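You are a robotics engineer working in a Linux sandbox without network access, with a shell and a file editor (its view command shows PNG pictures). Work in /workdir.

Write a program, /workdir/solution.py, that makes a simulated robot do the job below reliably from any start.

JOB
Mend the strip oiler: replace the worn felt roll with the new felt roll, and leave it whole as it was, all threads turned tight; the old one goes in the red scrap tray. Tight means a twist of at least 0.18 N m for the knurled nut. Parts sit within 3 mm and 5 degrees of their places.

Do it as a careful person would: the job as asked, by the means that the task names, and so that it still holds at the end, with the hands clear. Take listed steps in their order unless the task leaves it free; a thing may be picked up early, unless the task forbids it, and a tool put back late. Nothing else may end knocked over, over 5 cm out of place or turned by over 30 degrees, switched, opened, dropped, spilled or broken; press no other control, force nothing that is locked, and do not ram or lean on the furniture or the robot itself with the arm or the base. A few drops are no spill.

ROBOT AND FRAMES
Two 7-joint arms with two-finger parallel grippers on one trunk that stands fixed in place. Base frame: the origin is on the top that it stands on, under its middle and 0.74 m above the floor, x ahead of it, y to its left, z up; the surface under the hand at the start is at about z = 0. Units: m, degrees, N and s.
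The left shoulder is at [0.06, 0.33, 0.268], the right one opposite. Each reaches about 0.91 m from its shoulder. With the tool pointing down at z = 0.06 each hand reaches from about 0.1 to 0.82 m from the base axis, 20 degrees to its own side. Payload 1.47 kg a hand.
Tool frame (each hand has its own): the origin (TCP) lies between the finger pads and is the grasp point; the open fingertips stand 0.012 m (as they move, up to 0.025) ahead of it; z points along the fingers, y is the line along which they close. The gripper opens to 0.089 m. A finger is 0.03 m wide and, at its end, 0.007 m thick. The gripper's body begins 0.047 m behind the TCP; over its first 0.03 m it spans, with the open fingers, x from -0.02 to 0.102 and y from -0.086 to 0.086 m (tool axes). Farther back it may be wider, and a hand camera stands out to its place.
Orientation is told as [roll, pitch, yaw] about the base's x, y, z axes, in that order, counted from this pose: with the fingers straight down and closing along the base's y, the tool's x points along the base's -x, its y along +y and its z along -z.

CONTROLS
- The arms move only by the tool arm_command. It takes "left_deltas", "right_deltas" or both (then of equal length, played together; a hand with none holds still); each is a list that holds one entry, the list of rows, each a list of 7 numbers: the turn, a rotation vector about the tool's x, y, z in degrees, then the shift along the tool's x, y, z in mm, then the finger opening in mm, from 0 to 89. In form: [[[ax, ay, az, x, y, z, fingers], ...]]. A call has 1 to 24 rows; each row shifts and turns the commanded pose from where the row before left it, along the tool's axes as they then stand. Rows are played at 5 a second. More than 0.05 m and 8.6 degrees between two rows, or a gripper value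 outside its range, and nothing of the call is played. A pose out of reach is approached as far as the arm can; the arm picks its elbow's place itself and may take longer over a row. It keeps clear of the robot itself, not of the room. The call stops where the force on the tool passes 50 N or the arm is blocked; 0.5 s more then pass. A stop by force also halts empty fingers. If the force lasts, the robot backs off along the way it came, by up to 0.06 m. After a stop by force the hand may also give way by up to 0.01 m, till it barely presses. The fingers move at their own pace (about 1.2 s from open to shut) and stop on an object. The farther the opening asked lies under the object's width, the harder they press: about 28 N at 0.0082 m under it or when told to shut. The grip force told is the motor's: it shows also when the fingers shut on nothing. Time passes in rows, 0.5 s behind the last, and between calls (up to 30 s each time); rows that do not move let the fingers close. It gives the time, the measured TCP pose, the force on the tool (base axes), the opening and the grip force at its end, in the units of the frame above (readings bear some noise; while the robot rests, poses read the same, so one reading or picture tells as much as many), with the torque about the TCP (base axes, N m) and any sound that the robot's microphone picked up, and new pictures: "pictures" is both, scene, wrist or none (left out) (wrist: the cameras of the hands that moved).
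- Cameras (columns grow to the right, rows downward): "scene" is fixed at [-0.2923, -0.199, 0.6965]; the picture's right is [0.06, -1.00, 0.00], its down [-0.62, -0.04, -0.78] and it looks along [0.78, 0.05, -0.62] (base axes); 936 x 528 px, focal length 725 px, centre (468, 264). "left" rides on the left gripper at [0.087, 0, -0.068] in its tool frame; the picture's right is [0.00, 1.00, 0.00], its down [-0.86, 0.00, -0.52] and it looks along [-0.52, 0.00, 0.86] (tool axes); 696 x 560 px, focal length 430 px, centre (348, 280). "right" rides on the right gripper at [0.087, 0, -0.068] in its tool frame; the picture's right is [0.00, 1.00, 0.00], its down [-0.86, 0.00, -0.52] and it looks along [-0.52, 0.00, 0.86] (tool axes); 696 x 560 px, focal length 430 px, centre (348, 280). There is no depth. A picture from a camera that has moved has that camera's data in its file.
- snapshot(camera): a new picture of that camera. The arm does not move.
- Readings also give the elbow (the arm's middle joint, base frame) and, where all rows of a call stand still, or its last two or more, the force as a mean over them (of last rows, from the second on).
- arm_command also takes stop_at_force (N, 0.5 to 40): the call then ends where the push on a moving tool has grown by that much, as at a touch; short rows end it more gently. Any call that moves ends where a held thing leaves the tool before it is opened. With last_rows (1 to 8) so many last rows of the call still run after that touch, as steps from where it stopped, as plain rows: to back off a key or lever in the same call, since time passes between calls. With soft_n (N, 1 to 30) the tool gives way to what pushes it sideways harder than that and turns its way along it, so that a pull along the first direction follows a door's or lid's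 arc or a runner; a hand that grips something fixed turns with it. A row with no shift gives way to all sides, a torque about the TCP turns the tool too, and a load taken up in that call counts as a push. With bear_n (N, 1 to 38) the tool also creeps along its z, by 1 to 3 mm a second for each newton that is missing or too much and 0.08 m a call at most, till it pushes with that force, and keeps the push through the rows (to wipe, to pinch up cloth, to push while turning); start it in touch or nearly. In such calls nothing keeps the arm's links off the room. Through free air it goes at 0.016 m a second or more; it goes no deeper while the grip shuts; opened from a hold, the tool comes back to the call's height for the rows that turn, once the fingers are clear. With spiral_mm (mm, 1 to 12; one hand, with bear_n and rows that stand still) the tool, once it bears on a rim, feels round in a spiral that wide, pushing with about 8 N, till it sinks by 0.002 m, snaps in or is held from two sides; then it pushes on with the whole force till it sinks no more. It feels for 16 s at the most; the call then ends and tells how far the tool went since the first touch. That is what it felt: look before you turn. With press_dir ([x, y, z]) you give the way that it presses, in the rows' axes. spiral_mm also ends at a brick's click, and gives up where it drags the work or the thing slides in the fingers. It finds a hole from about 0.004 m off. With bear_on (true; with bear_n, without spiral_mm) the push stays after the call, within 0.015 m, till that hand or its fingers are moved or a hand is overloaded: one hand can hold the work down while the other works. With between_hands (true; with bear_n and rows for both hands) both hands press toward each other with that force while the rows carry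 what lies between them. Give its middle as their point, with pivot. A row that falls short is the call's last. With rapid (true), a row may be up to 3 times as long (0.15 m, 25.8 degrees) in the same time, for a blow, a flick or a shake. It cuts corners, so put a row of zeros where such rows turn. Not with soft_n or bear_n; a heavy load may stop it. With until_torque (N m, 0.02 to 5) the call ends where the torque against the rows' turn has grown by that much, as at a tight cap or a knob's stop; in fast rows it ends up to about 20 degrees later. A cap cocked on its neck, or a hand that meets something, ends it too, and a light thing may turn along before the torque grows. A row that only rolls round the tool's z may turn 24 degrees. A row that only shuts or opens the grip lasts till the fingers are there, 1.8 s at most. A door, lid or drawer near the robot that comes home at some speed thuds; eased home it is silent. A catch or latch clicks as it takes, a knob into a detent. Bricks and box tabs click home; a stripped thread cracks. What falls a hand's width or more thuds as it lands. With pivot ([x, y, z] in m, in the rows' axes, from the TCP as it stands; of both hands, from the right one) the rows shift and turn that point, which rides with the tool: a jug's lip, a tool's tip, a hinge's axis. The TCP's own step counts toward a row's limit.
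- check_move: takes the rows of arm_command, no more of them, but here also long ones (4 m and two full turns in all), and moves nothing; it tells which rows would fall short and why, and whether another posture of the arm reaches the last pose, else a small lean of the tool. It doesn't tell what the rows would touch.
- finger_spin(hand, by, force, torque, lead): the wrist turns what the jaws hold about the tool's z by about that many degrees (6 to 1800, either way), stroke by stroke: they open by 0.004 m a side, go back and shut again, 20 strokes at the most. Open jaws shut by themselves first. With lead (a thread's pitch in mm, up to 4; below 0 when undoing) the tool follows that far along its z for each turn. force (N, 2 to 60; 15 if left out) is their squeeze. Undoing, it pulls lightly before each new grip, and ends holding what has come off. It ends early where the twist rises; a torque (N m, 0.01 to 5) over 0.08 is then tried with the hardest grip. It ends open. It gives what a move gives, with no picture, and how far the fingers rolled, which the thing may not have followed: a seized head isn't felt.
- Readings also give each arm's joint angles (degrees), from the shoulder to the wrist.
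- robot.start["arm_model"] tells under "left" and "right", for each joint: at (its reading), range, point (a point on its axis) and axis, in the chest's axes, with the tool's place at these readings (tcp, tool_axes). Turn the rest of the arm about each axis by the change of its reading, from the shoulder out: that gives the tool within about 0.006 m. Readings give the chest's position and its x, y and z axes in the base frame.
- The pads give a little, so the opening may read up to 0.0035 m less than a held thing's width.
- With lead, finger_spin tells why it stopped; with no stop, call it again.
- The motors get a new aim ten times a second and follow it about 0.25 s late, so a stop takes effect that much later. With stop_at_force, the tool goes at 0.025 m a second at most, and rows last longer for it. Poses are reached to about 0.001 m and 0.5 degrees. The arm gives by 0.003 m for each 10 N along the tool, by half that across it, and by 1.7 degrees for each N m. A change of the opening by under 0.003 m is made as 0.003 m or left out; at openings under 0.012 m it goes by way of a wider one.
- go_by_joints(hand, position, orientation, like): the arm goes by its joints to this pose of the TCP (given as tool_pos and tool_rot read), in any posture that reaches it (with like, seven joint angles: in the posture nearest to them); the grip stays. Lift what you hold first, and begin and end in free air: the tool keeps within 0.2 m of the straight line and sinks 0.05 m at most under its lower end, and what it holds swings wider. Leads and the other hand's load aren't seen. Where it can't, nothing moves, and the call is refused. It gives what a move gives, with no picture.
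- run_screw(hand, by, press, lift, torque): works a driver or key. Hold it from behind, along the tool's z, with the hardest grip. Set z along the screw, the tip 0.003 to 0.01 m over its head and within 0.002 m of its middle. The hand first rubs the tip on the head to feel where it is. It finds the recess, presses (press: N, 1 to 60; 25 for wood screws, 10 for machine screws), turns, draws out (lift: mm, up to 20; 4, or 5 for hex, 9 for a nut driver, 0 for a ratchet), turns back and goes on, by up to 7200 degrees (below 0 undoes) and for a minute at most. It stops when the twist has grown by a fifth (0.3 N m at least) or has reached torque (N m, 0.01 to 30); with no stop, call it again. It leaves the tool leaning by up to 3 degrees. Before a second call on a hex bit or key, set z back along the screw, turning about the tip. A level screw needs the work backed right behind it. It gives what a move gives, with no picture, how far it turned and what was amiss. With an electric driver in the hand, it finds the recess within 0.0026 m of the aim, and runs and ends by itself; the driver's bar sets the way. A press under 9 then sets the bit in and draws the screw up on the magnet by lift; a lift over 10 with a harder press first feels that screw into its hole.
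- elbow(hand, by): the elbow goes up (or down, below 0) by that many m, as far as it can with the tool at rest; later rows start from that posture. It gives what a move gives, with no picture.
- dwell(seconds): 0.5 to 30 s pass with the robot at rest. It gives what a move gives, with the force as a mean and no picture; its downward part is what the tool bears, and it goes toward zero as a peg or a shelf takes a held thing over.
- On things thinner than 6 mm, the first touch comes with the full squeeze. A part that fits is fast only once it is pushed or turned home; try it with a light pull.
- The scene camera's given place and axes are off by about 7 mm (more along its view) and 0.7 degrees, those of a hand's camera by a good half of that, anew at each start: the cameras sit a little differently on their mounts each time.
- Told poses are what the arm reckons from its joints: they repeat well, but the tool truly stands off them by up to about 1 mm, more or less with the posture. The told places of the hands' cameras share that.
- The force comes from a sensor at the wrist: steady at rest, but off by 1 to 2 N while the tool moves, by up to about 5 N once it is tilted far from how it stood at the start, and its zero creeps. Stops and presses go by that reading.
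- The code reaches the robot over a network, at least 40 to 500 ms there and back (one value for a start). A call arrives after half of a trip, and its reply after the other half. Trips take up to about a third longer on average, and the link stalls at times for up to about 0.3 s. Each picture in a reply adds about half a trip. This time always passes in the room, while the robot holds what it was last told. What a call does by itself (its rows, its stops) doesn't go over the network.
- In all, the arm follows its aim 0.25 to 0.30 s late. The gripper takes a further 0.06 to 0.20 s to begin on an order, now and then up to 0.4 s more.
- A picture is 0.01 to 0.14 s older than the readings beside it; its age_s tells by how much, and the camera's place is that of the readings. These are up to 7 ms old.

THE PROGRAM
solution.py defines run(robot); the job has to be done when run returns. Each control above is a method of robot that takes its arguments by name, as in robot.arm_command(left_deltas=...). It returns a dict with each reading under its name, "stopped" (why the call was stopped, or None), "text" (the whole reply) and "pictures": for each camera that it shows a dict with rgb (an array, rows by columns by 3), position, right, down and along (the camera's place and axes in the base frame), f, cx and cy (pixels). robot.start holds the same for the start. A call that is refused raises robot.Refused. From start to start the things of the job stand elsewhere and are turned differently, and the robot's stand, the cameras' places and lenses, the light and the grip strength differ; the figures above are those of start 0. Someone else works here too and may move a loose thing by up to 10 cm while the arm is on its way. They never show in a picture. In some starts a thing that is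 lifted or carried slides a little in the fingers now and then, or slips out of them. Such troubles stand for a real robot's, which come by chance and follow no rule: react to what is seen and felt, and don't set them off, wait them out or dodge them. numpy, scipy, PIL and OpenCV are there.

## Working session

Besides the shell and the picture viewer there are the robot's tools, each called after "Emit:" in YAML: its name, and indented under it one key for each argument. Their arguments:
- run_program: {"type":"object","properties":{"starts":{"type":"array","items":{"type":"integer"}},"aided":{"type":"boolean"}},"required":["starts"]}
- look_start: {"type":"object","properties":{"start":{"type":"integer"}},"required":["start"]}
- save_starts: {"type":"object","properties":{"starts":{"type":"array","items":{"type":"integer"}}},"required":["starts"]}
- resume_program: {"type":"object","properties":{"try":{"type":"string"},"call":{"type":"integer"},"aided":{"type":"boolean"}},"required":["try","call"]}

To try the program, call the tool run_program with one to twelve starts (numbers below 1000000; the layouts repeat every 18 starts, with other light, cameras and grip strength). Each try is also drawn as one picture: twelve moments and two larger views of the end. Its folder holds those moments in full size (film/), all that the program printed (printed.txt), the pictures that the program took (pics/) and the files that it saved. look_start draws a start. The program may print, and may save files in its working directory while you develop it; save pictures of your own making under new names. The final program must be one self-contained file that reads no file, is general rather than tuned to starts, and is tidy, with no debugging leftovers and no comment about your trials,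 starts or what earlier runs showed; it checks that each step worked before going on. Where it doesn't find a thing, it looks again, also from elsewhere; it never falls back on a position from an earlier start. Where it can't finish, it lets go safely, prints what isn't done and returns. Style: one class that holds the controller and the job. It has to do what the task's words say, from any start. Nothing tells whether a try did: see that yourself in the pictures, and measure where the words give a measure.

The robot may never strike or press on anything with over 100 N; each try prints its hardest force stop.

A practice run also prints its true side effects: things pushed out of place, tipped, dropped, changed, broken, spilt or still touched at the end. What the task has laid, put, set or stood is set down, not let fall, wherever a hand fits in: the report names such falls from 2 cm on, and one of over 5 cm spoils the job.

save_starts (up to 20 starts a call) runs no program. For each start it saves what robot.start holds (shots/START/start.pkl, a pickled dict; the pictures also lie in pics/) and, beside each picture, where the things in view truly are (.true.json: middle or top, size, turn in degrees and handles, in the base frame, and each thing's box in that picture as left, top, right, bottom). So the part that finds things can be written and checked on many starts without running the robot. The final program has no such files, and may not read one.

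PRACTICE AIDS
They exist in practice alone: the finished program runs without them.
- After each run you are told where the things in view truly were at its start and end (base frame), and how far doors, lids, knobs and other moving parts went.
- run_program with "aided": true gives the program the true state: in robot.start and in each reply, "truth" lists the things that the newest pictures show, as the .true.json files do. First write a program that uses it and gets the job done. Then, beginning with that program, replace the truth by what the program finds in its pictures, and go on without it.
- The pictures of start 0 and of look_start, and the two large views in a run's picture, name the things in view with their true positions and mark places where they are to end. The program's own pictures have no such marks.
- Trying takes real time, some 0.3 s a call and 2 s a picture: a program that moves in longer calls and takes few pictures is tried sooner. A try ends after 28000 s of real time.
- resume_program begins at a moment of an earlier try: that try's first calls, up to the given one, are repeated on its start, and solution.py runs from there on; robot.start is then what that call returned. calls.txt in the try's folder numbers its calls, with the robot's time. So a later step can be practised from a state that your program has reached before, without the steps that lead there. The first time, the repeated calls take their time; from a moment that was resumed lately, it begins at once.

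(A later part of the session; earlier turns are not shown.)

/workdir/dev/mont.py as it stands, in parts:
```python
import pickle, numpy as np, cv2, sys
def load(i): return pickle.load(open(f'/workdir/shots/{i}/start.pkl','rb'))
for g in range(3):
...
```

View /workdir/view/m0.png

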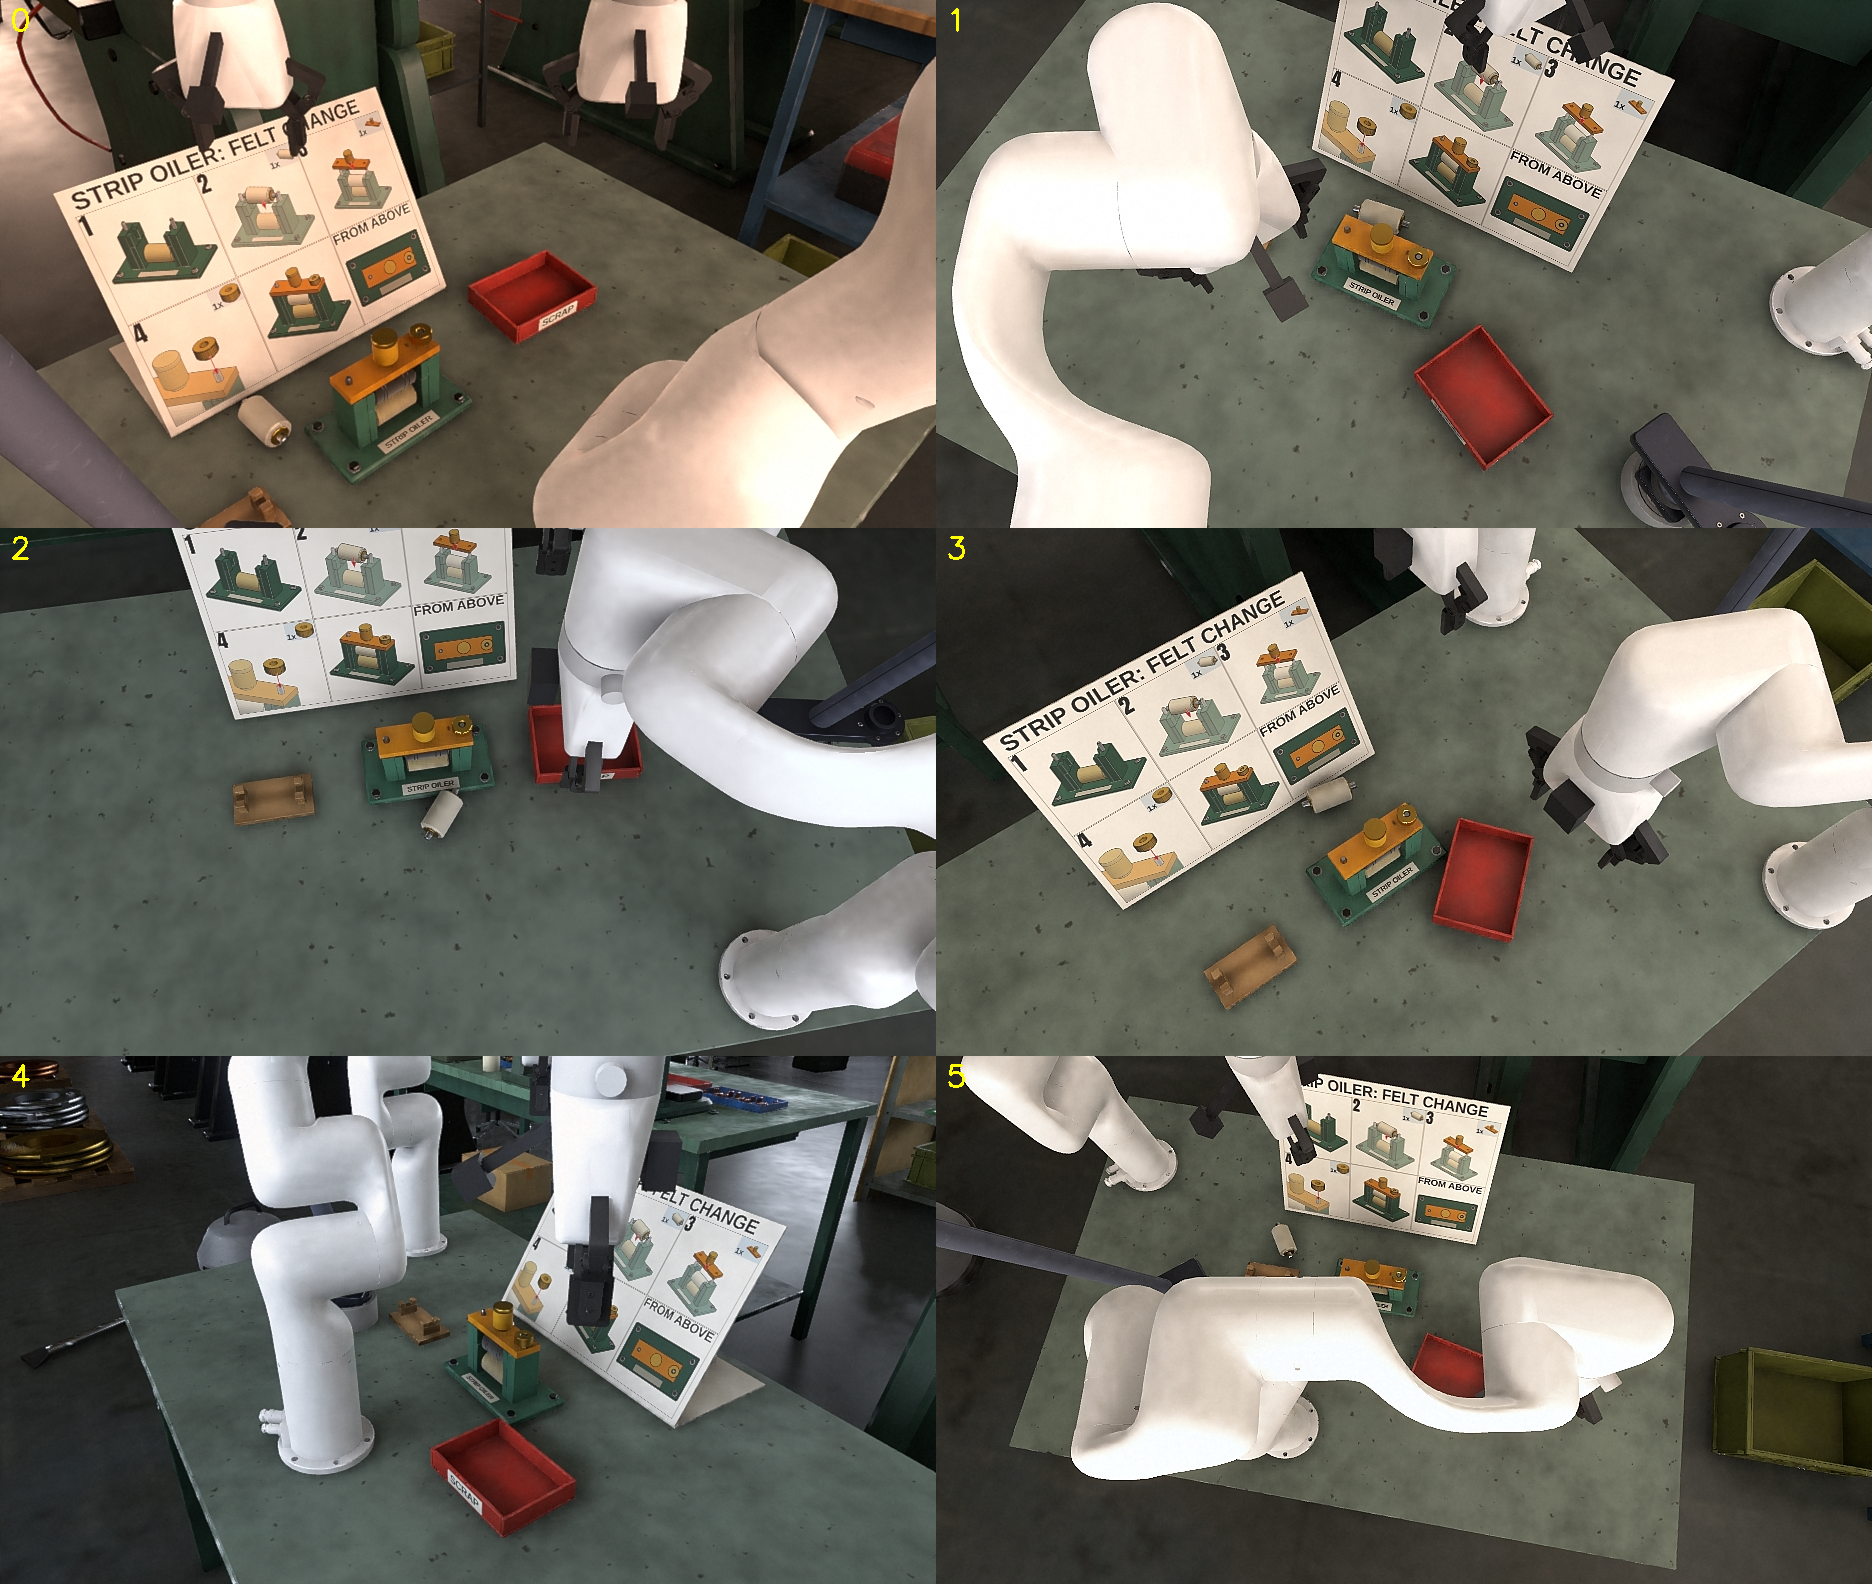

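View /workdir/view/m1.png

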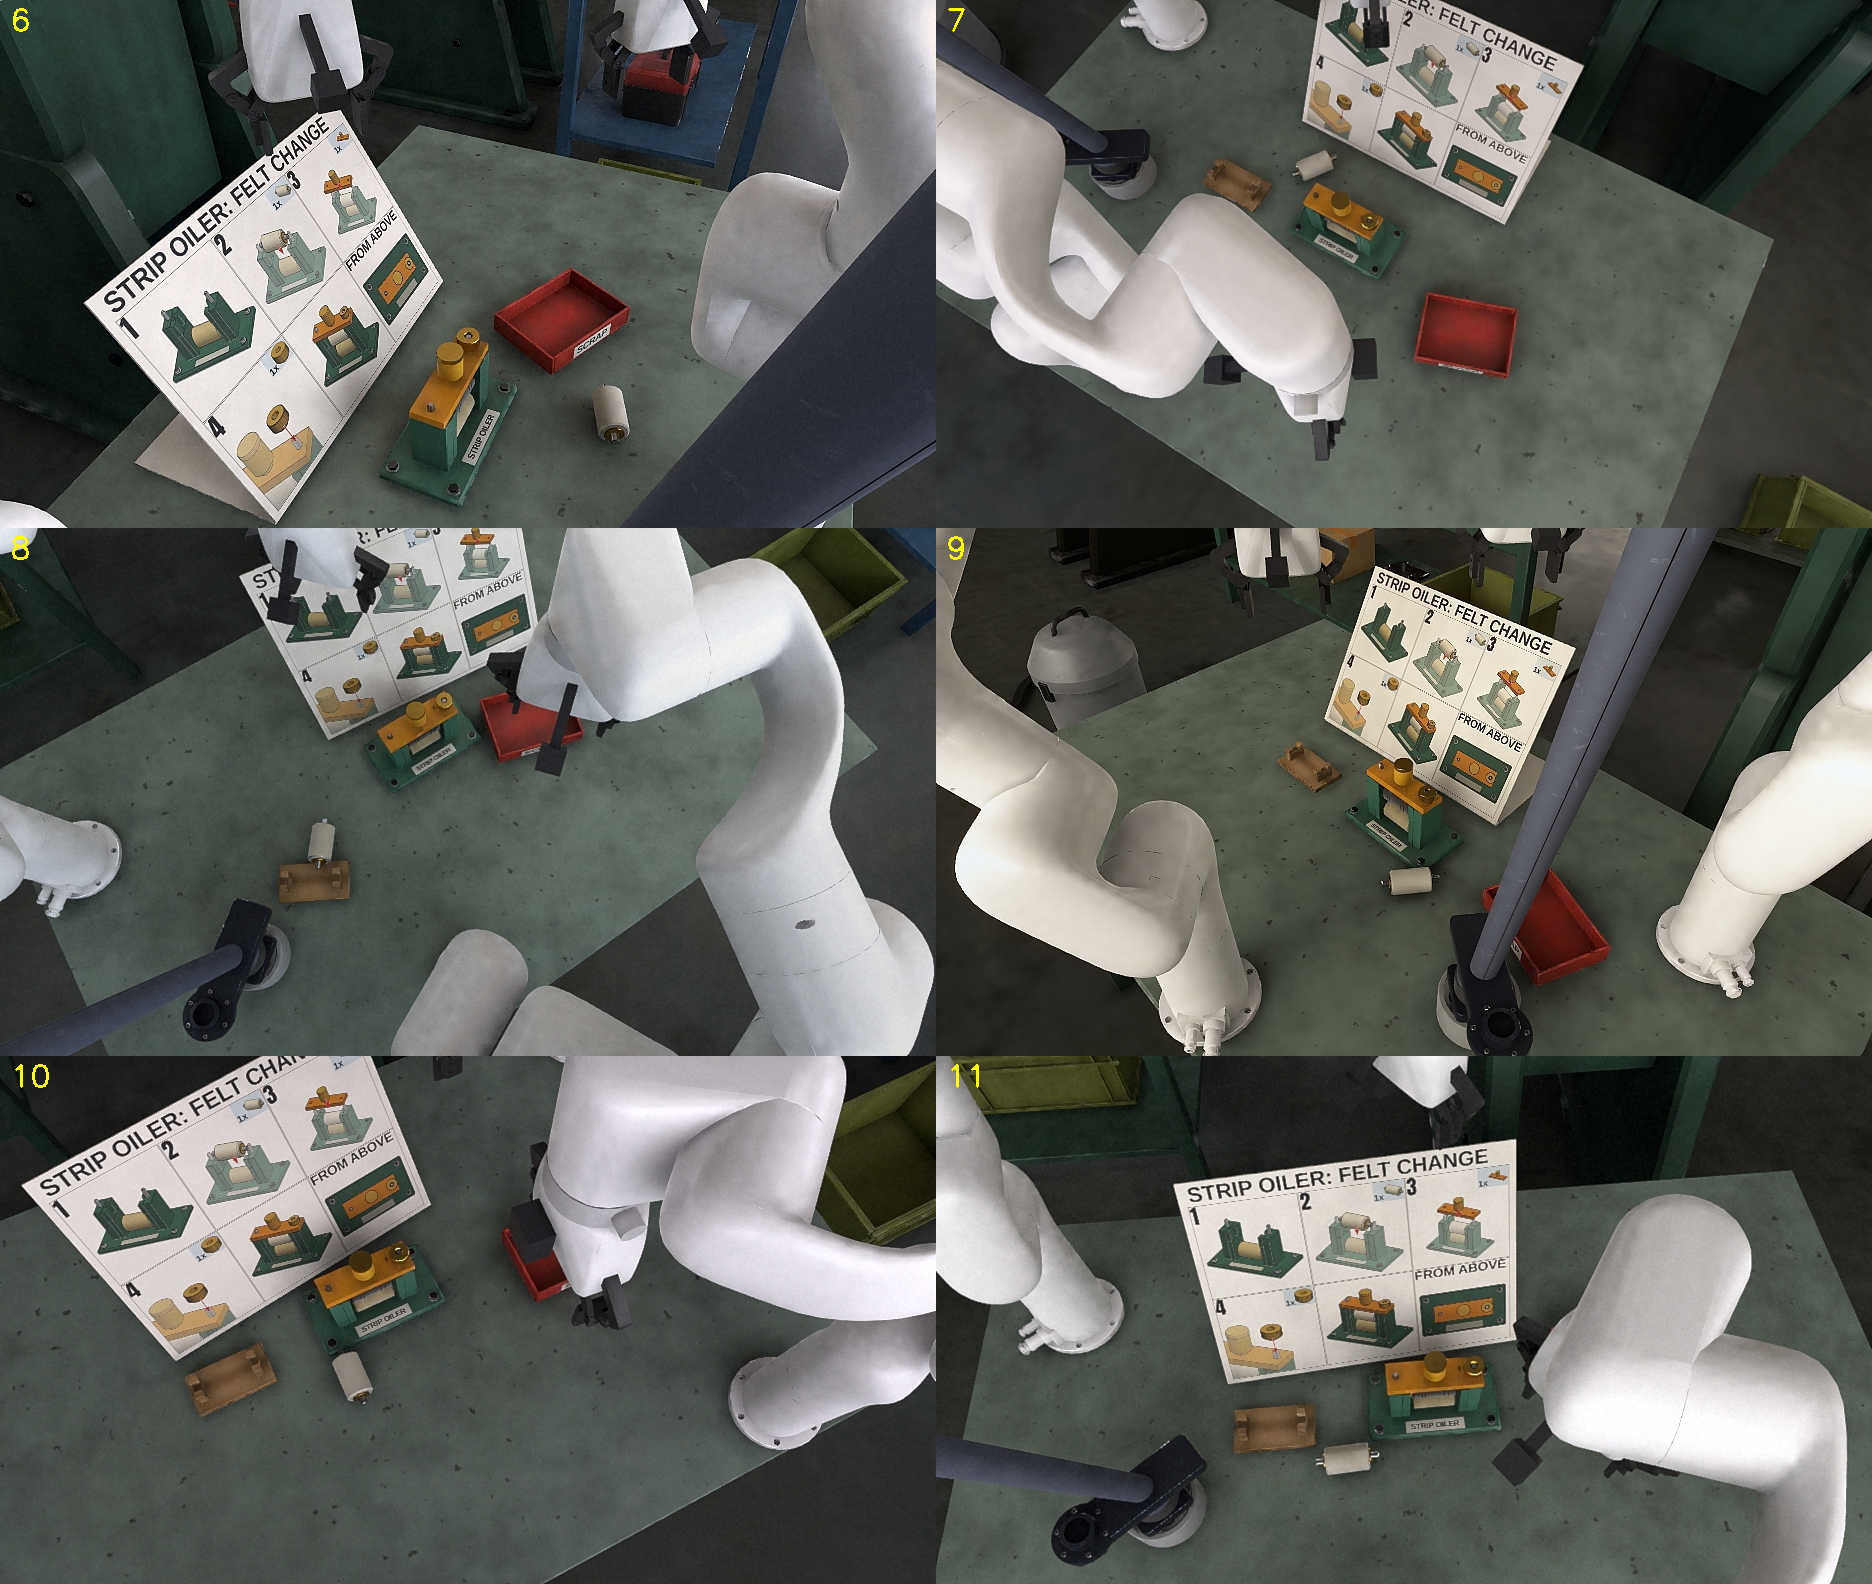

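View /workdir/view/m2.png

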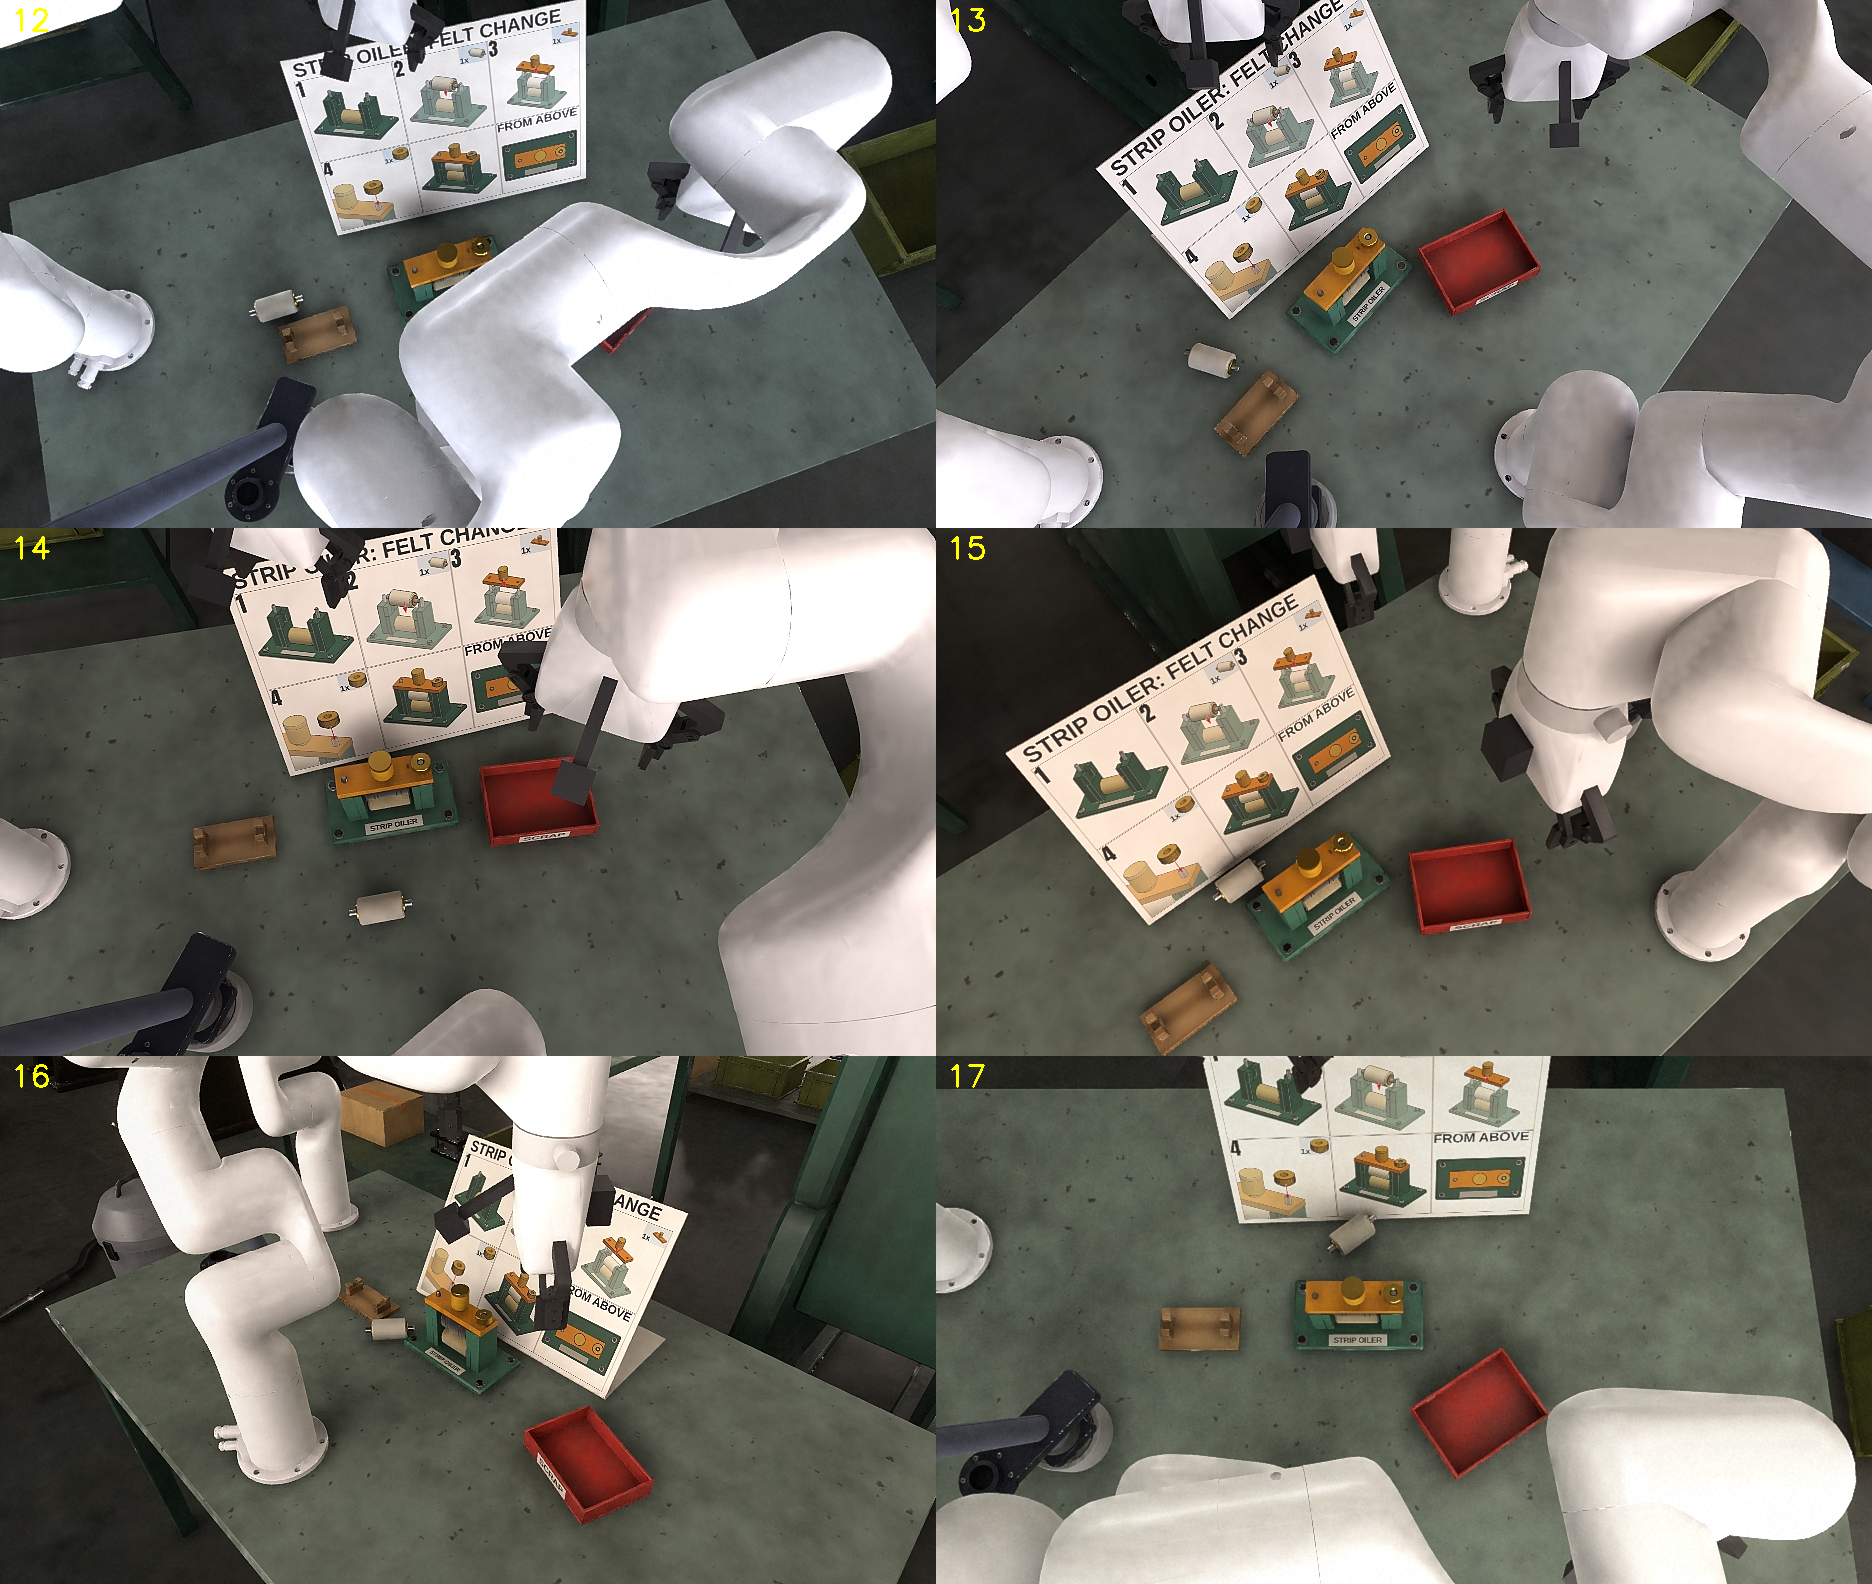

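```bash
cd /workdir; python3 -c "
import json,pickle
for i in range(18):
    d={}
    for c in ('scene','left','right'):
        for t in json.load(open(f'shots/{i}/pics/000_{c}.true.json'))['things']: d.setdefault(t['name'],t)
    s=pickle.load(open(f'shots/{i}/start.pkl','rb'))
    print(i, s['left_tool_pos'], s['right_tool_pos'], s['pictures']['scene']['position'])
    for n,t in sorted(d.items()):
        if n=='scrap': continue
        print('   ',n,t['centre'],t['size'],t['yaw'],t['tilt'])
" | head -170
```

```text
0 [0.3871, 0.0605, 0.3183] [0.4335, -0.3302, 0.3178] [-0.2923 -0.199   0.6965]
    knurled nut [0.32, -0.122, 0.108] [0.026, 0.026, 0.016] -45.0 0
    leaflet [0.454, 0.081, 0.133] [0.42, 0.193, 0.265] -45.0 0
    new felt roll [0.257, 0.056, 0.018] [0.084, 0.036, 0.036] -131.0 0
    oiler bridge [0.284, -0.087, 0.114] [0.124, 0.04, 0.048] -45.0 0
    red scrap tray [0.513, -0.261, 0.015] [0.15, 0.11, 0.03] -50.0 0
    roll rest [0.115, 0.055, 0.017] [0.11, 0.06, 0.034] -45.0 0
    worn felt roll [0.284, -0.087, 0.069] [0.084, 0.036, 0.036] -45.0 0
1 [0.4037, 0.2904, 0.3445] [0.4606, -0.0473, 0.3522] [0.1095 0.321  0.9453]
    knurled nut [0.388, 0.11, 0.108] [0.026, 0.026, 0.016] -148.0 0
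    leaflet [0.517, -0.065, 0.133] [0.42, 0.193, 0.265] -151.0 0
    new felt roll [0.498, 0.097, 0.018] [0.084, 0.036, 0.036] 38.0 0
    oiler bridge [0.43, 0.137, 0.114] [0.124, 0.04, 0.048] -148.0 0
    red scrap tray [0.214, 0.124, 0.015] [0.15, 0.11, 0.03] -177.0 0
    roll rest [0.606, 0.27, 0.017] [0.11, 0.06, 0.034] -148.0 0
    worn felt roll [0.43, 0.137, 0.069] [0.084, 0.036, 0.036] -148.0 0
2 [0.3576, 0.1591, 0.3462] [0.3837, -0.0773, 0.3516] [0.4527 0.4551 0.9669]
    knurled nut [0.471, 0.041, 0.108] [0.026, 0.026, 0.016] -168.0 0
    leaflet [0.621, -0.143, 0.133] [0.42, 0.193, 0.265] -168.0 0
    new felt roll [0.494, 0.131, 0.018] [0.084, 0.036, 0.036] -116.0 0
    oiler bridge [0.52, 0.051, 0.114] [0.124, 0.04, 0.048] -168.0 0
    red scrap tray [0.297, 0.009, 0.015] [0.15, 0.11, 0.03] -173.0 0
    worn felt roll [0.52, 0.051, 0.069] [0.084, 0.036, 0.036] -168.0 0
3 [0.3803, 0.0937, 0.3036] [0.3366, -0.2003, 0.3444] [0.7068 0.19   0.992 ]
    knurled nut [0.458, -0.08, 0.108] [0.026, 0.026, 0.016] 176.0 0
    leaflet [0.603, -0.333, 0.133] [0.42, 0.193, 0.265] 176.0 0
    new felt roll [0.499, -0.205, 0.018] [0.084, 0.036, 0.036] -16.0 173
    oiler bridge [0.508, -0.084, 0.114] [0.124, 0.04, 0.048] 176.0 0
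    red scrap tray [0.41, 0.032, 0.015] [0.15, 0.11, 0.03] -145.0 0
    worn felt roll [0.508, -0.084, 0.069] [0.084, 0.036, 0.036] 176.0 0
4 [0.3177, -0.0418, 0.395] [0.3692, -0.5236, 0.3571] [ 0.339  -1.0294  0.599 ]
    knurled nut [0.312, -0.21, 0.108] [0.026, 0.026, 0.016] -51.0 0
    leaflet [0.465, -0.021, 0.133] [0.42, 0.193, 0.265] -51.0 0
    new felt roll [0.27, -0.017, 0.018] [0.084, 0.036, 0.036] 102.0 0
    oiler bridge [0.28, -0.171, 0.114] [0.124, 0.04, 0.048] -51.0 0
    red scrap tray [0.296, -0.376, 0.015] [0.15, 0.11, 0.03] -48.0 0
    roll rest [0.126, -0.013, 0.017] [0.11, 0.06, 0.034] -51.0 0
    worn felt roll [0.28, -0.171, 0.069] [0.084, 0.036, 0.036] -51.0 0
5 [0.3188, -0.0291, 0.4033] [0.4444, -0.4841, 0.3678] [ 0.2434 -0.4715  1.0247]
    knurled nut [0.389, -0.207, 0.108] [0.026, 0.026, 0.016] -41.0 0
    leaflet [0.491, 0.011, 0.133] [0.42, 0.193, 0.265] -42.0 0
    new felt roll [0.235, 0.011, 0.018] [0.084, 0.036, 0.036] -98.0 0
    oiler bridge [0.351, -0.175, 0.114] [0.124, 0.04, 0.048] -41.0 0
    red scrap tray [0.392, -0.408, 0.015] [0.15, 0.11, 0.03] -53.0 0
    roll rest [0.171, -0.047, 0.017] [0.11, 0.06, 0.034] -41.0 0
    worn felt roll [0.351, -0.175, 0.069] [0.084, 0.036, 0.036] -41.0 0
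6 [0.4625, -0.0117, 0.3438] [0.4791, -0.4233, 0.3121] [-0.1827  0.103   0.7034]
    knurled nut [0.344, -0.128, 0.108] [0.026, 0.026, 0.016] -47.0 0
    leaflet [0.486, 0.036, 0.133] [0.42, 0.193, 0.265] -47.0 0
    new felt roll [0.247, -0.269, 0.018] [0.084, 0.036, 0.036] -24.0 22
    oiler bridge [0.31, -0.092, 0.114] [0.124, 0.04, 0.048] -47.0 0
    red scrap tray [0.413, -0.298, 0.015] [0.15, 0.11, 0.03] -73.0 0
    worn felt roll [0.31, -0.092, 0.069] [0.084, 0.036, 0.036] -47.0 0
7 [0.4618, 0.0286, 0.3505] [0.3942, -0.4249, 0.3054] [ 0.4631 -0.5189  0.9577]
    knurled nut [0.435, -0.161, 0.108] [0.026, 0.026, 0.016] -33.0 0
    leaflet [0.542, 0.061, 0.133] [0.42, 0.193, 0.265] -33.0 0
    new felt roll [0.338, -0.008, 0.018] [0.084, 0.036, 0.036] 23.0 0
    oiler bridge [0.393, -0.134, 0.114] [0.124, 0.04, 0.048] -33.0 0
    red scrap tray [0.581, -0.327, 0.015] [0.15, 0.11, 0.03] -14.0 0
    roll rest [0.198, -0.032, 0.017] [0.11, 0.06, 0.034] -33.0 0
    worn felt roll [0.393, -0.134, 0.069] [0.084, 0.036, 0.036] -33.0 0
8 [0.4631, -0.0219, 0.3107] [0.3645, -0.3384, 0.345] [ 0.0733 -0.3068  0.9322]
    knurled nut [0.444, -0.169, 0.108] [0.026, 0.026, 0.016] -40.0 0
    leaflet [0.582, -0.064, 0.133] [0.42, 0.193, 0.265] -46.0 0
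    new felt roll [0.191, -0.038, 0.023] [0.084, 0.036, 0.036] 15.0 11
    oiler bridge [0.406, -0.137, 0.114] [0.124, 0.04, 0.048] -40.0 0
    red scrap tray [0.496, -0.305, 0.015] [0.15, 0.11, 0.03] -57.0 0
    roll rest [0.131, -0.044, 0.017] [0.11, 0.06, 0.034] -69.0 0
    worn felt roll [0.406, -0.137, 0.069] [0.084, 0.036, 0.036] -40.0 0
9 [0.4194, 0.1956, 0.3564] [0.3791, -0.0998, 0.4024] [-0.3933  0.1433  0.7564]
    knurled nut [0.29, 0.02, 0.108] [0.026, 0.026, 0.016] -143.0 0
    leaflet [0.54, -0.041, 0.133] [0.42, 0.193, 0.265] -141.0 0
    new felt roll [0.206, 0.055, 0.018] [0.084, 0.036, 0.036] 90.0 0
    oiler bridge [0.33, 0.05, 0.114] [0.124, 0.04, 0.048] -143.0 0
    roll rest [0.494, 0.198, 0.017] [0.11, 0.06, 0.034] -143.0 0
    worn felt roll [0.33, 0.05, 0.069] [0.084, 0.036, 0.036] -143.0 0
10 [0.3512, 0.1723, 0.372] [0.3662, -0.1396, 0.336] [0.5387 0.3711 0.9603]
    knurled nut [0.467, -0.013, 0.108] [0.026, 0.026, 0.016] -175.0 0
    leaflet [0.616, -0.163, 0.133] [0.42, 0.193, 0.265] -166.0 0
    new felt roll [0.579, 0.092, 0.018] [0.084, 0.036, 0.036] -86.0 0
    oiler bridge [0.517, -0.008, 0.114] [0.124, 0.04, 0.048] -175.0 0
    red scrap tray [0.234, 0.019, 0.015] [0.15, 0.11, 0.03] -176.0 0
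    worn felt roll [0.517, -0.008, 0.069] [0.084, 0.036, 0.036] -175.0 0
11 [0.4617, 0.0321, 0.3809] [0.3427, -0.3111, 0.3451] [ 0.0862 -0.3699  0.9354]
    knurled nut [0.399, -0.15, 0.108] [0.026, 0.026, 0.016] -36.0 0
    leaflet [0.389, 0.061, 0.133] [0.42, 0.193, 0.265] -32.0 0
    new felt roll [0.216, -0.109, 0.018] [0.084, 0.036, 0.036] 146.0 0
    oiler bridge [0.359, -0.12, 0.114] [0.124, 0.04, 0.048] -36.0 0
    red scrap tray [0.597, -0.232, 0.015] [0.15, 0.11, 0.03] -20.0 0
    worn felt roll [0.359, -0.12, 0.069] [0.084, 0.036, 0.036] -36.0 0
12 [0.4627, 0.002, 0.3336] [0.3699, -0.424, 0.3336] [ 0.0268 -0.2634  1.0084]
    knurled nut [0.333, -0.176, 0.108] [0.026, 0.026, 0.016] -53.0 0
    leaflet [0.51, -0.065, 0.133] [0.42, 0.193, 0.265] -57.0 0
    new felt roll [0.174, 0.101, 0.018] [0.084, 0.036, 0.036] -53.0 0
    oiler bridge [0.303, -0.136, 0.114] [0.124, 0.04, 0.048] -53.0 0
    red scrap tray [0.359, -0.392, 0.015] [0.15, 0.11, 0.03] -26.0 0
    roll rest [0.154, 0.027, 0.017] [0.11, 0.06, 0.034] -53.0 0
    worn felt roll [0.303, -0.136, 0.069] [0.084, 0.036, 0.036] -53.0 0
13 [0.462, 0.0235, 0.375] [0.4273, -0.3201, 0.2985] [-0.0312 -0.1411  0.9735]
    knurled nut [0.352, -0.11, 0.108] [0.026, 0.026, 0.016] -43.0 0
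    leaflet [0.49, 0.009, 0.133] [0.42, 0.193, 0.265] -48.0 0
    new felt roll [0.215, 0.122, 0.018] [0.084, 0.036, 0.036] 69.0 0
    oiler bridge [0.315, -0.076, 0.114] [0.124, 0.04, 0.048] -43.0 0
    red scrap tray [0.346, -0.272, 0.015] [0.15, 0.11, 0.03] -66.0 0
    worn felt roll [0.315, -0.076, 0.069] [0.084, 0.036, 0.036] -43.0 0
14 [0.392, -0.0055, 0.3806] [0.3284, -0.3251, 0.3936] [ 0.0417 -0.3281  0.8911]
    knurled nut [0.367, -0.134, 0.108] [0.026, 0.026, 0.016] -58.0 0
    leaflet [0.527, -0.05, 0.133] [0.42, 0.193, 0.265] -53.0 0
    new felt roll [0.194, -0.146, 0.018] [0.084, 0.036, 0.036] 122.0 47
    oiler bridge [0.34, -0.092, 0.114] [0.124, 0.04, 0.048] -58.0 0
    red scrap tray [0.416, -0.286, 0.015] [0.15, 0.11, 0.03] -61.0 0
    roll rest [0.205, 0.083, 0.017] [0.11, 0.06, 0.034] -58.0 0
    worn felt roll [0.34, -0.092, 0.069] [0.084, 0.036, 0.036] -58.0 0
15 [0.3285, 0.214, 0.3939] [0.3714, -0.1247, 0.3416] [0.5572 0.4257 0.9312]
    knurled nut [0.472, 0.067, 0.108] [0.026, 0.026, 0.016] -167.0 0
    leaflet [0.565, -0.124, 0.133] [0.42, 0.193, 0.265] -166.0 0
    new felt roll [0.612, 0.018, 0.018] [0.084, 0.036, 0.036] -166.0 101
    oiler bridge [0.521, 0.078, 0.114] [0.124, 0.04, 0.048] -167.0 0
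    red scrap tray [0.331, 0.159, 0.015] [0.15, 0.11, 0.03] 163.0 0
    worn felt roll [0.521, 0.078, 0.069] [0.084, 0.036, 0.036] -167.0 0
16 [0.3186, -0.0318, 0.366] [0.3968, -0.4122, 0.3254] [ 0.281  -0.9129  0.687 ]
    knurled nut [0.359, -0.188, 0.108] [0.026, 0.026, 0.016] -48.0 0
    leaflet [0.466, -0.052, 0.133] [0.42, 0.193, 0.265] -47.0 0
    new felt roll [0.206, -0.094, 0.018] [0.084, 0.036, 0.036] 0.0 0
    oiler bridge [0.325, -0.151, 0.114] [0.124, 0.04, 0.048] -48.0 0
    red scrap tray [0.482, -0.395, 0.015] [0.15, 0.11, 0.03] -68.0 0
    roll rest [0.164, -0.001, 0.017] [0.11, 0.06, 0.034] -48.0 0
    worn felt roll [0.325, -0.151, 0.069] [0.084, 0.036, 0.036] -48.0 0
17 [0.4631, -0.0109, 0.3642] [0.3615, -0.5287, 0.3349] [ 0.218  -0.3879  0.9892]
    knurled nut [0.406, -0.216, 0.108] [0.026, 0.026, 0.016] -49.0 0
    leaflet [0.576, -0.046, 0.133] [0.42, 0.193, 0.265] -47.0 0
    new felt roll [0.453, -0.096, 0.018] [0.084, 0.036, 0.036] 169.0 148
    oiler bridge [0.373, -0.179, 0.114] [0.124, 0.04, 0.048] -49.0 0
    red scrap tray [0.375, -0.393, 0.015] [0.15, 0.11, 0.03] -16.0 0
    roll rest [0.213, -0.026, 0.017] [0.11, 0.06, 0.034] -49.0 0
    worn felt roll [0.373, -0.179, 0.069] [0.084, 0.036, 0.036] -49.0 0
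```

```bash
cd /workdir; cat > dev/mont2.py <<'E'
import pickle, numpy as np, cv2, sys
def load(i): return pickle.load(open(f'/workdir/shots/{i}/start.pkl','rb'))
ims=[]
for i in range(18):
    s=load(i)
    for c in ('left','right'):
        im=cv2.resize(s['pictures'][c]['rgb'][:,:,::-1],(312,250),interpolation=cv2.INTER_AREA)
        cv2.putText(im,str(i)+c[0],(10,30),0,1,(0,255,255),2)
        ims.append(im)
    print(i,[ (c,s['pictures'][c]['f'],s['pictures'][c]['rgb'].shape) for c in s['pictures']], s['left_tool_rot'], s['right_tool_rot'], s['left_joint angles'], s['right_joint angles'], s['arm_model']['left']['point'][0],s['arm_model']['right']['point'][0], s['chest position'])
cv2.imwrite('/workdir/view/m3.png',np.vstack([np.hstack(ims[k:k+6]) for k in range(0,36,6)]))
E
python3 dev/mont2.py
```

```text
0 [('scene', 725.3, (528, 936, 3)), ('right', 430.2, (560, 696, 3)), ('left', 430.2, (560, 696, 3))] [0.0, 0.0, 0.0] [0.1, 0.1, 0.0] [38.1, -10.8, 1.3, 113.7, 0.2, 77.1, -140.7] [54.0, -30.0, -42.3, 121.8, -19.8, 81.8, -161.3] [0.06, 0.33, 0.0] [0.06, -0.33, 0.0] [0.0001, -0.0001, 0.2681]
1 [('scene', 725.3, (528, 936, 3)), ('right', 430.2, (560, 696, 3)), ('left', 430.2, (560, 696, 3))] [0.0, 0.0, 0.0] [0.0, 0.0, 0.0] [67.0, -39.0, -41.8, 121.0, -24.8, 90.1, -147.9] [27.2, 2.5, 8.3, 93.7, -0.4, 83.8, -144.5] [0.06, 0.33, 0.0] [0.06, -0.33, 0.0] [-0.0001, 0.0001, 0.2681]
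2 [('scene', 725.3, (528, 936, 3)), ('right', 430.2, (560, 696, 3)), ('left', 430.2, (560, 696, 3))] [0.0, 0.0, 0.0] [0.0, 0.0, 0.0] [54.4, -27.9, -18.5, 122.3, -8.6, 84.4, -141.3] [41.3, -13.0, -2.9, 110.3, -0.6, 82.7, -141.5] [0.06, 0.33, 0.0] [0.06, -0.33, 0.0] [0.0, -0.0001, 0.2678]
3 [('scene', 725.3, (528, 936, 3)), ('right', 430.2, (560, 696, 3)), ('left', 430.2, (560, 696, 3))] [0.0, 0.0, 0.0] [0.0, 0.0, 0.0] [47.9, -15.9, -10.1, 120.7, -2.8, 75.1, -141.0] [60.4, -37.9, -24.1, 127.5, -14.6, 88.0, -138.5] [0.06, 0.33, 0.0] [0.06, -0.33, 0.0] [0.0001, 0.0001, 0.268]
4 [('scene', 701.6, (528, 936, 3)), ('right', 430.2, (560, 696, 3)), ('left', 430.2, (560, 696, 3))] [0.0, 0.0, 0.0] [0.0, 0.0, 0.0] [45.4, -3.7, 9.4, 93.5, 0.6, 90.1, -125.2] [-59.7, -23.7, 21.5, 117.0, 8.5, 85.3, 139.5] [0.06, 0.33, 0.0] [0.06, -0.33, 0.0] [-0.0001, 0.0001, 0.2679]
5 [('scene', 515.6, (528, 936, 3)), ('right', 430.2, (560, 696, 3)), ('left', 430.2, (560, 696, 3))] [0.1, 0.1, 0.0] [0.0, 0.0, 0.1] [45.9, -5.0, 7.7, 93.6, 0.7, 91.6, -126.4] [-60.6, -14.8, 32.9, 106.7, 8.0, 85.9, 150.8] [0.06, 0.33, 0.0] [0.06, -0.33, 0.0] [-0.0002, -0.0, 0.2682]
6 [('scene', 725.3, (528, 936, 3)), ('right', 430.2, (560, 696, 3)), ('left', 430.2, (560, 696, 3))] [0.0, 0.0, 0.0] [0.1, 0.0, 0.0] [25.9, 10.6, 16.5, 85.4, -3.0, 84.4, -137.6] [-61.4, -13.9, 43.5, 113.4, 9.8, 77.1, 159.0] [0.06, 0.33, 0.0] [0.06, -0.33, 0.0] [0.0001, -0.0001, 0.2681]
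7 [('scene', 579.5, (528, 936, 3)), ('right', 430.2, (560, 696, 3)), ('left', 430.2, (560, 696, 3))] [0.0, 0.1, 0.0] [0.0, 0.0, 0.0] [26.5, 5.1, 11.1, 90.8, -1.0, 84.3, -142.4] [-55.7, -31.2, 31.2, 128.4, 15.8, 79.3, 148.7] [0.06, 0.33, 0.0] [0.06, -0.33, 0.0] [0.0001, 0.0002, 0.268]
8 [('scene', 583.6, (528, 936, 3)), ('right', 430.2, (560, 696, 3)), ('left', 430.2, (560, 696, 3))] [0.0, -0.2, 0.0] [0.0, 0.2, 0.0] [32.2, 11.2, 10.2, 89.8, -2.1, 79.0, -137.4] [75.1, -58.6, -42.2, 124.6, -35.9, 103.1, -139.4] [0.06, 0.33, 0.0] [0.06, -0.33, 0.0] [-0.0, -0.0001, 0.2679]
9 [('scene', 646.9, (528, 936, 3)), ('right', 430.2, (560, 696, 3)), ('left', 430.2, (560, 696, 3))] [0.1, 0.0, 0.0] [0.1, -0.1, 0.1] [94.6, -37.4, -51.9, 112.4, -28.6, 92.5, -132.2] [49.5, -15.1, -11.2, 103.6, -2.9, 91.1, -141.5] [0.06, 0.33, 0.0] [0.06, -0.33, 0.0] [-0.0, 0.0, 0.2679]
10 [('scene', 725.3, (528, 936, 3)), ('right', 430.2, (560, 696, 3)), ('left', 430.2, (560, 696, 3))] [0.0, 0.0, 0.0] [0.0, 0.0, 0.0] [65.1, -31.8, -25.7, 118.9, -13.2, 90.3, -137.3] [58.6, -24.9, -21.1, 121.5, -8.8, 82.0, -139.4] [0.06, 0.33, 0.0] [0.06, -0.33, 0.0] [0.0001, -0.0001, 0.2681]
11 [('scene', 711.8, (528, 936, 3)), ('right', 430.2, (560, 696, 3)), ('left', 430.2, (560, 696, 3))] [0.0, 0.0, 0.0] [0.0, 0.0, 0.0] [23.0, 5.7, 14.7, 85.2, -1.5, 89.2, -142.4] [59.3, -50.2, -33.2, 129.1, -25.0, 95.4, -145.9] [0.06, 0.33, 0.0] [0.06, -0.33, 0.0] [0.0001, -0.0001, 0.268]
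12 [('scene', 665.0, (528, 936, 3)), ('right', 430.2, (560, 696, 3)), ('left', 430.2, (560, 696, 3))] [0.0, 0.0, 0.1] [0.0, 0.0, 0.1] [28.7, 8.3, 11.6, 89.7, -1.7, 82.1, -139.6] [-56.5, -35.7, 28.4, 127.0, 16.2, 85.5, 145.9] [0.06, 0.33, 0.0] [0.06, -0.33, 0.0] [-0.0, -0.0001, 0.2679]
13 [('scene', 684.5, (528, 936, 3)), ('right', 430.2, (560, 696, 3)), ('left', 430.2, (560, 696, 3))] [0.0, 0.1, -0.1] [0.0, 0.0, 0.0] [25.3, 6.7, 13.1, 84.9, -1.5, 88.7, -141.7] [70.4, -40.9, -51.0, 124.9, -30.8, 84.6, -149.4] [0.06, 0.33, 0.0] [0.06, -0.33, 0.0] [-0.0001, -0.0, 0.268]
14 [('scene', 671.9, (528, 936, 3)), ('right', 430.2, (560, 696, 3)), ('left', 430.2, (560, 696, 3))] [-0.1, 0.0, 0.1] [0.0, 0.0, 0.1] [38.5, -0.3, 6.8, 92.2, 0.0, 88.0, -134.6] [60.0, -50.6, -30.5, 121.1, -23.8, 103.9, -146.7] [0.06, 0.33, 0.0] [0.06, -0.33, 0.0] [-0.0, 0.0001, 0.268]
15 [('scene', 709.1, (528, 936, 3)), ('right', 430.2, (560, 696, 3)), ('left', 430.2, (560, 696, 3))] [0.0, 0.1, 0.1] [0.0, 0.0, 0.0] [70.8, -41.4, -28.2, 119.1, -18.3, 98.4, -133.8] [56.7, -21.8, -18.8, 118.6, -6.9, 82.2, -139.9] [0.06, 0.33, 0.0] [0.06, -0.33, 0.0] [-0.0, 0.0001, 0.268]
16 [('scene', 620.1, (528, 936, 3)), ('right', 430.2, (560, 696, 3)), ('left', 430.2, (560, 696, 3))] [0.0, 0.0, 0.0] [-0.1, -0.1, 0.0] [46.8, -6.2, 7.1, 101.1, 0.8, 85.1, -126.3] [-55.0, -31.5, 31.3, 125.2, 15.9, 82.6, 150.4] [0.06, 0.33, 0.0] [0.06, -0.33, 0.0] [0.0001, 0.0001, 0.2679]
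17 [('scene', 725.3, (528, 936, 3)), ('right', 430.2, (560, 696, 3)), ('left', 430.2, (560, 696, 3))] [0.0, 0.0, 0.0] [0.0, 0.0, 0.0] [26.4, 11.2, 16.1, 81.2, -3.1, 88.0, -137.6] [-52.9, -23.8, 15.5, 121.7, 6.3, 81.5, 140.5] [0.06, 0.33, 0.0] [0.06, -0.33, 0.0] [-0.0001, 0.0001, 0.2681]
```

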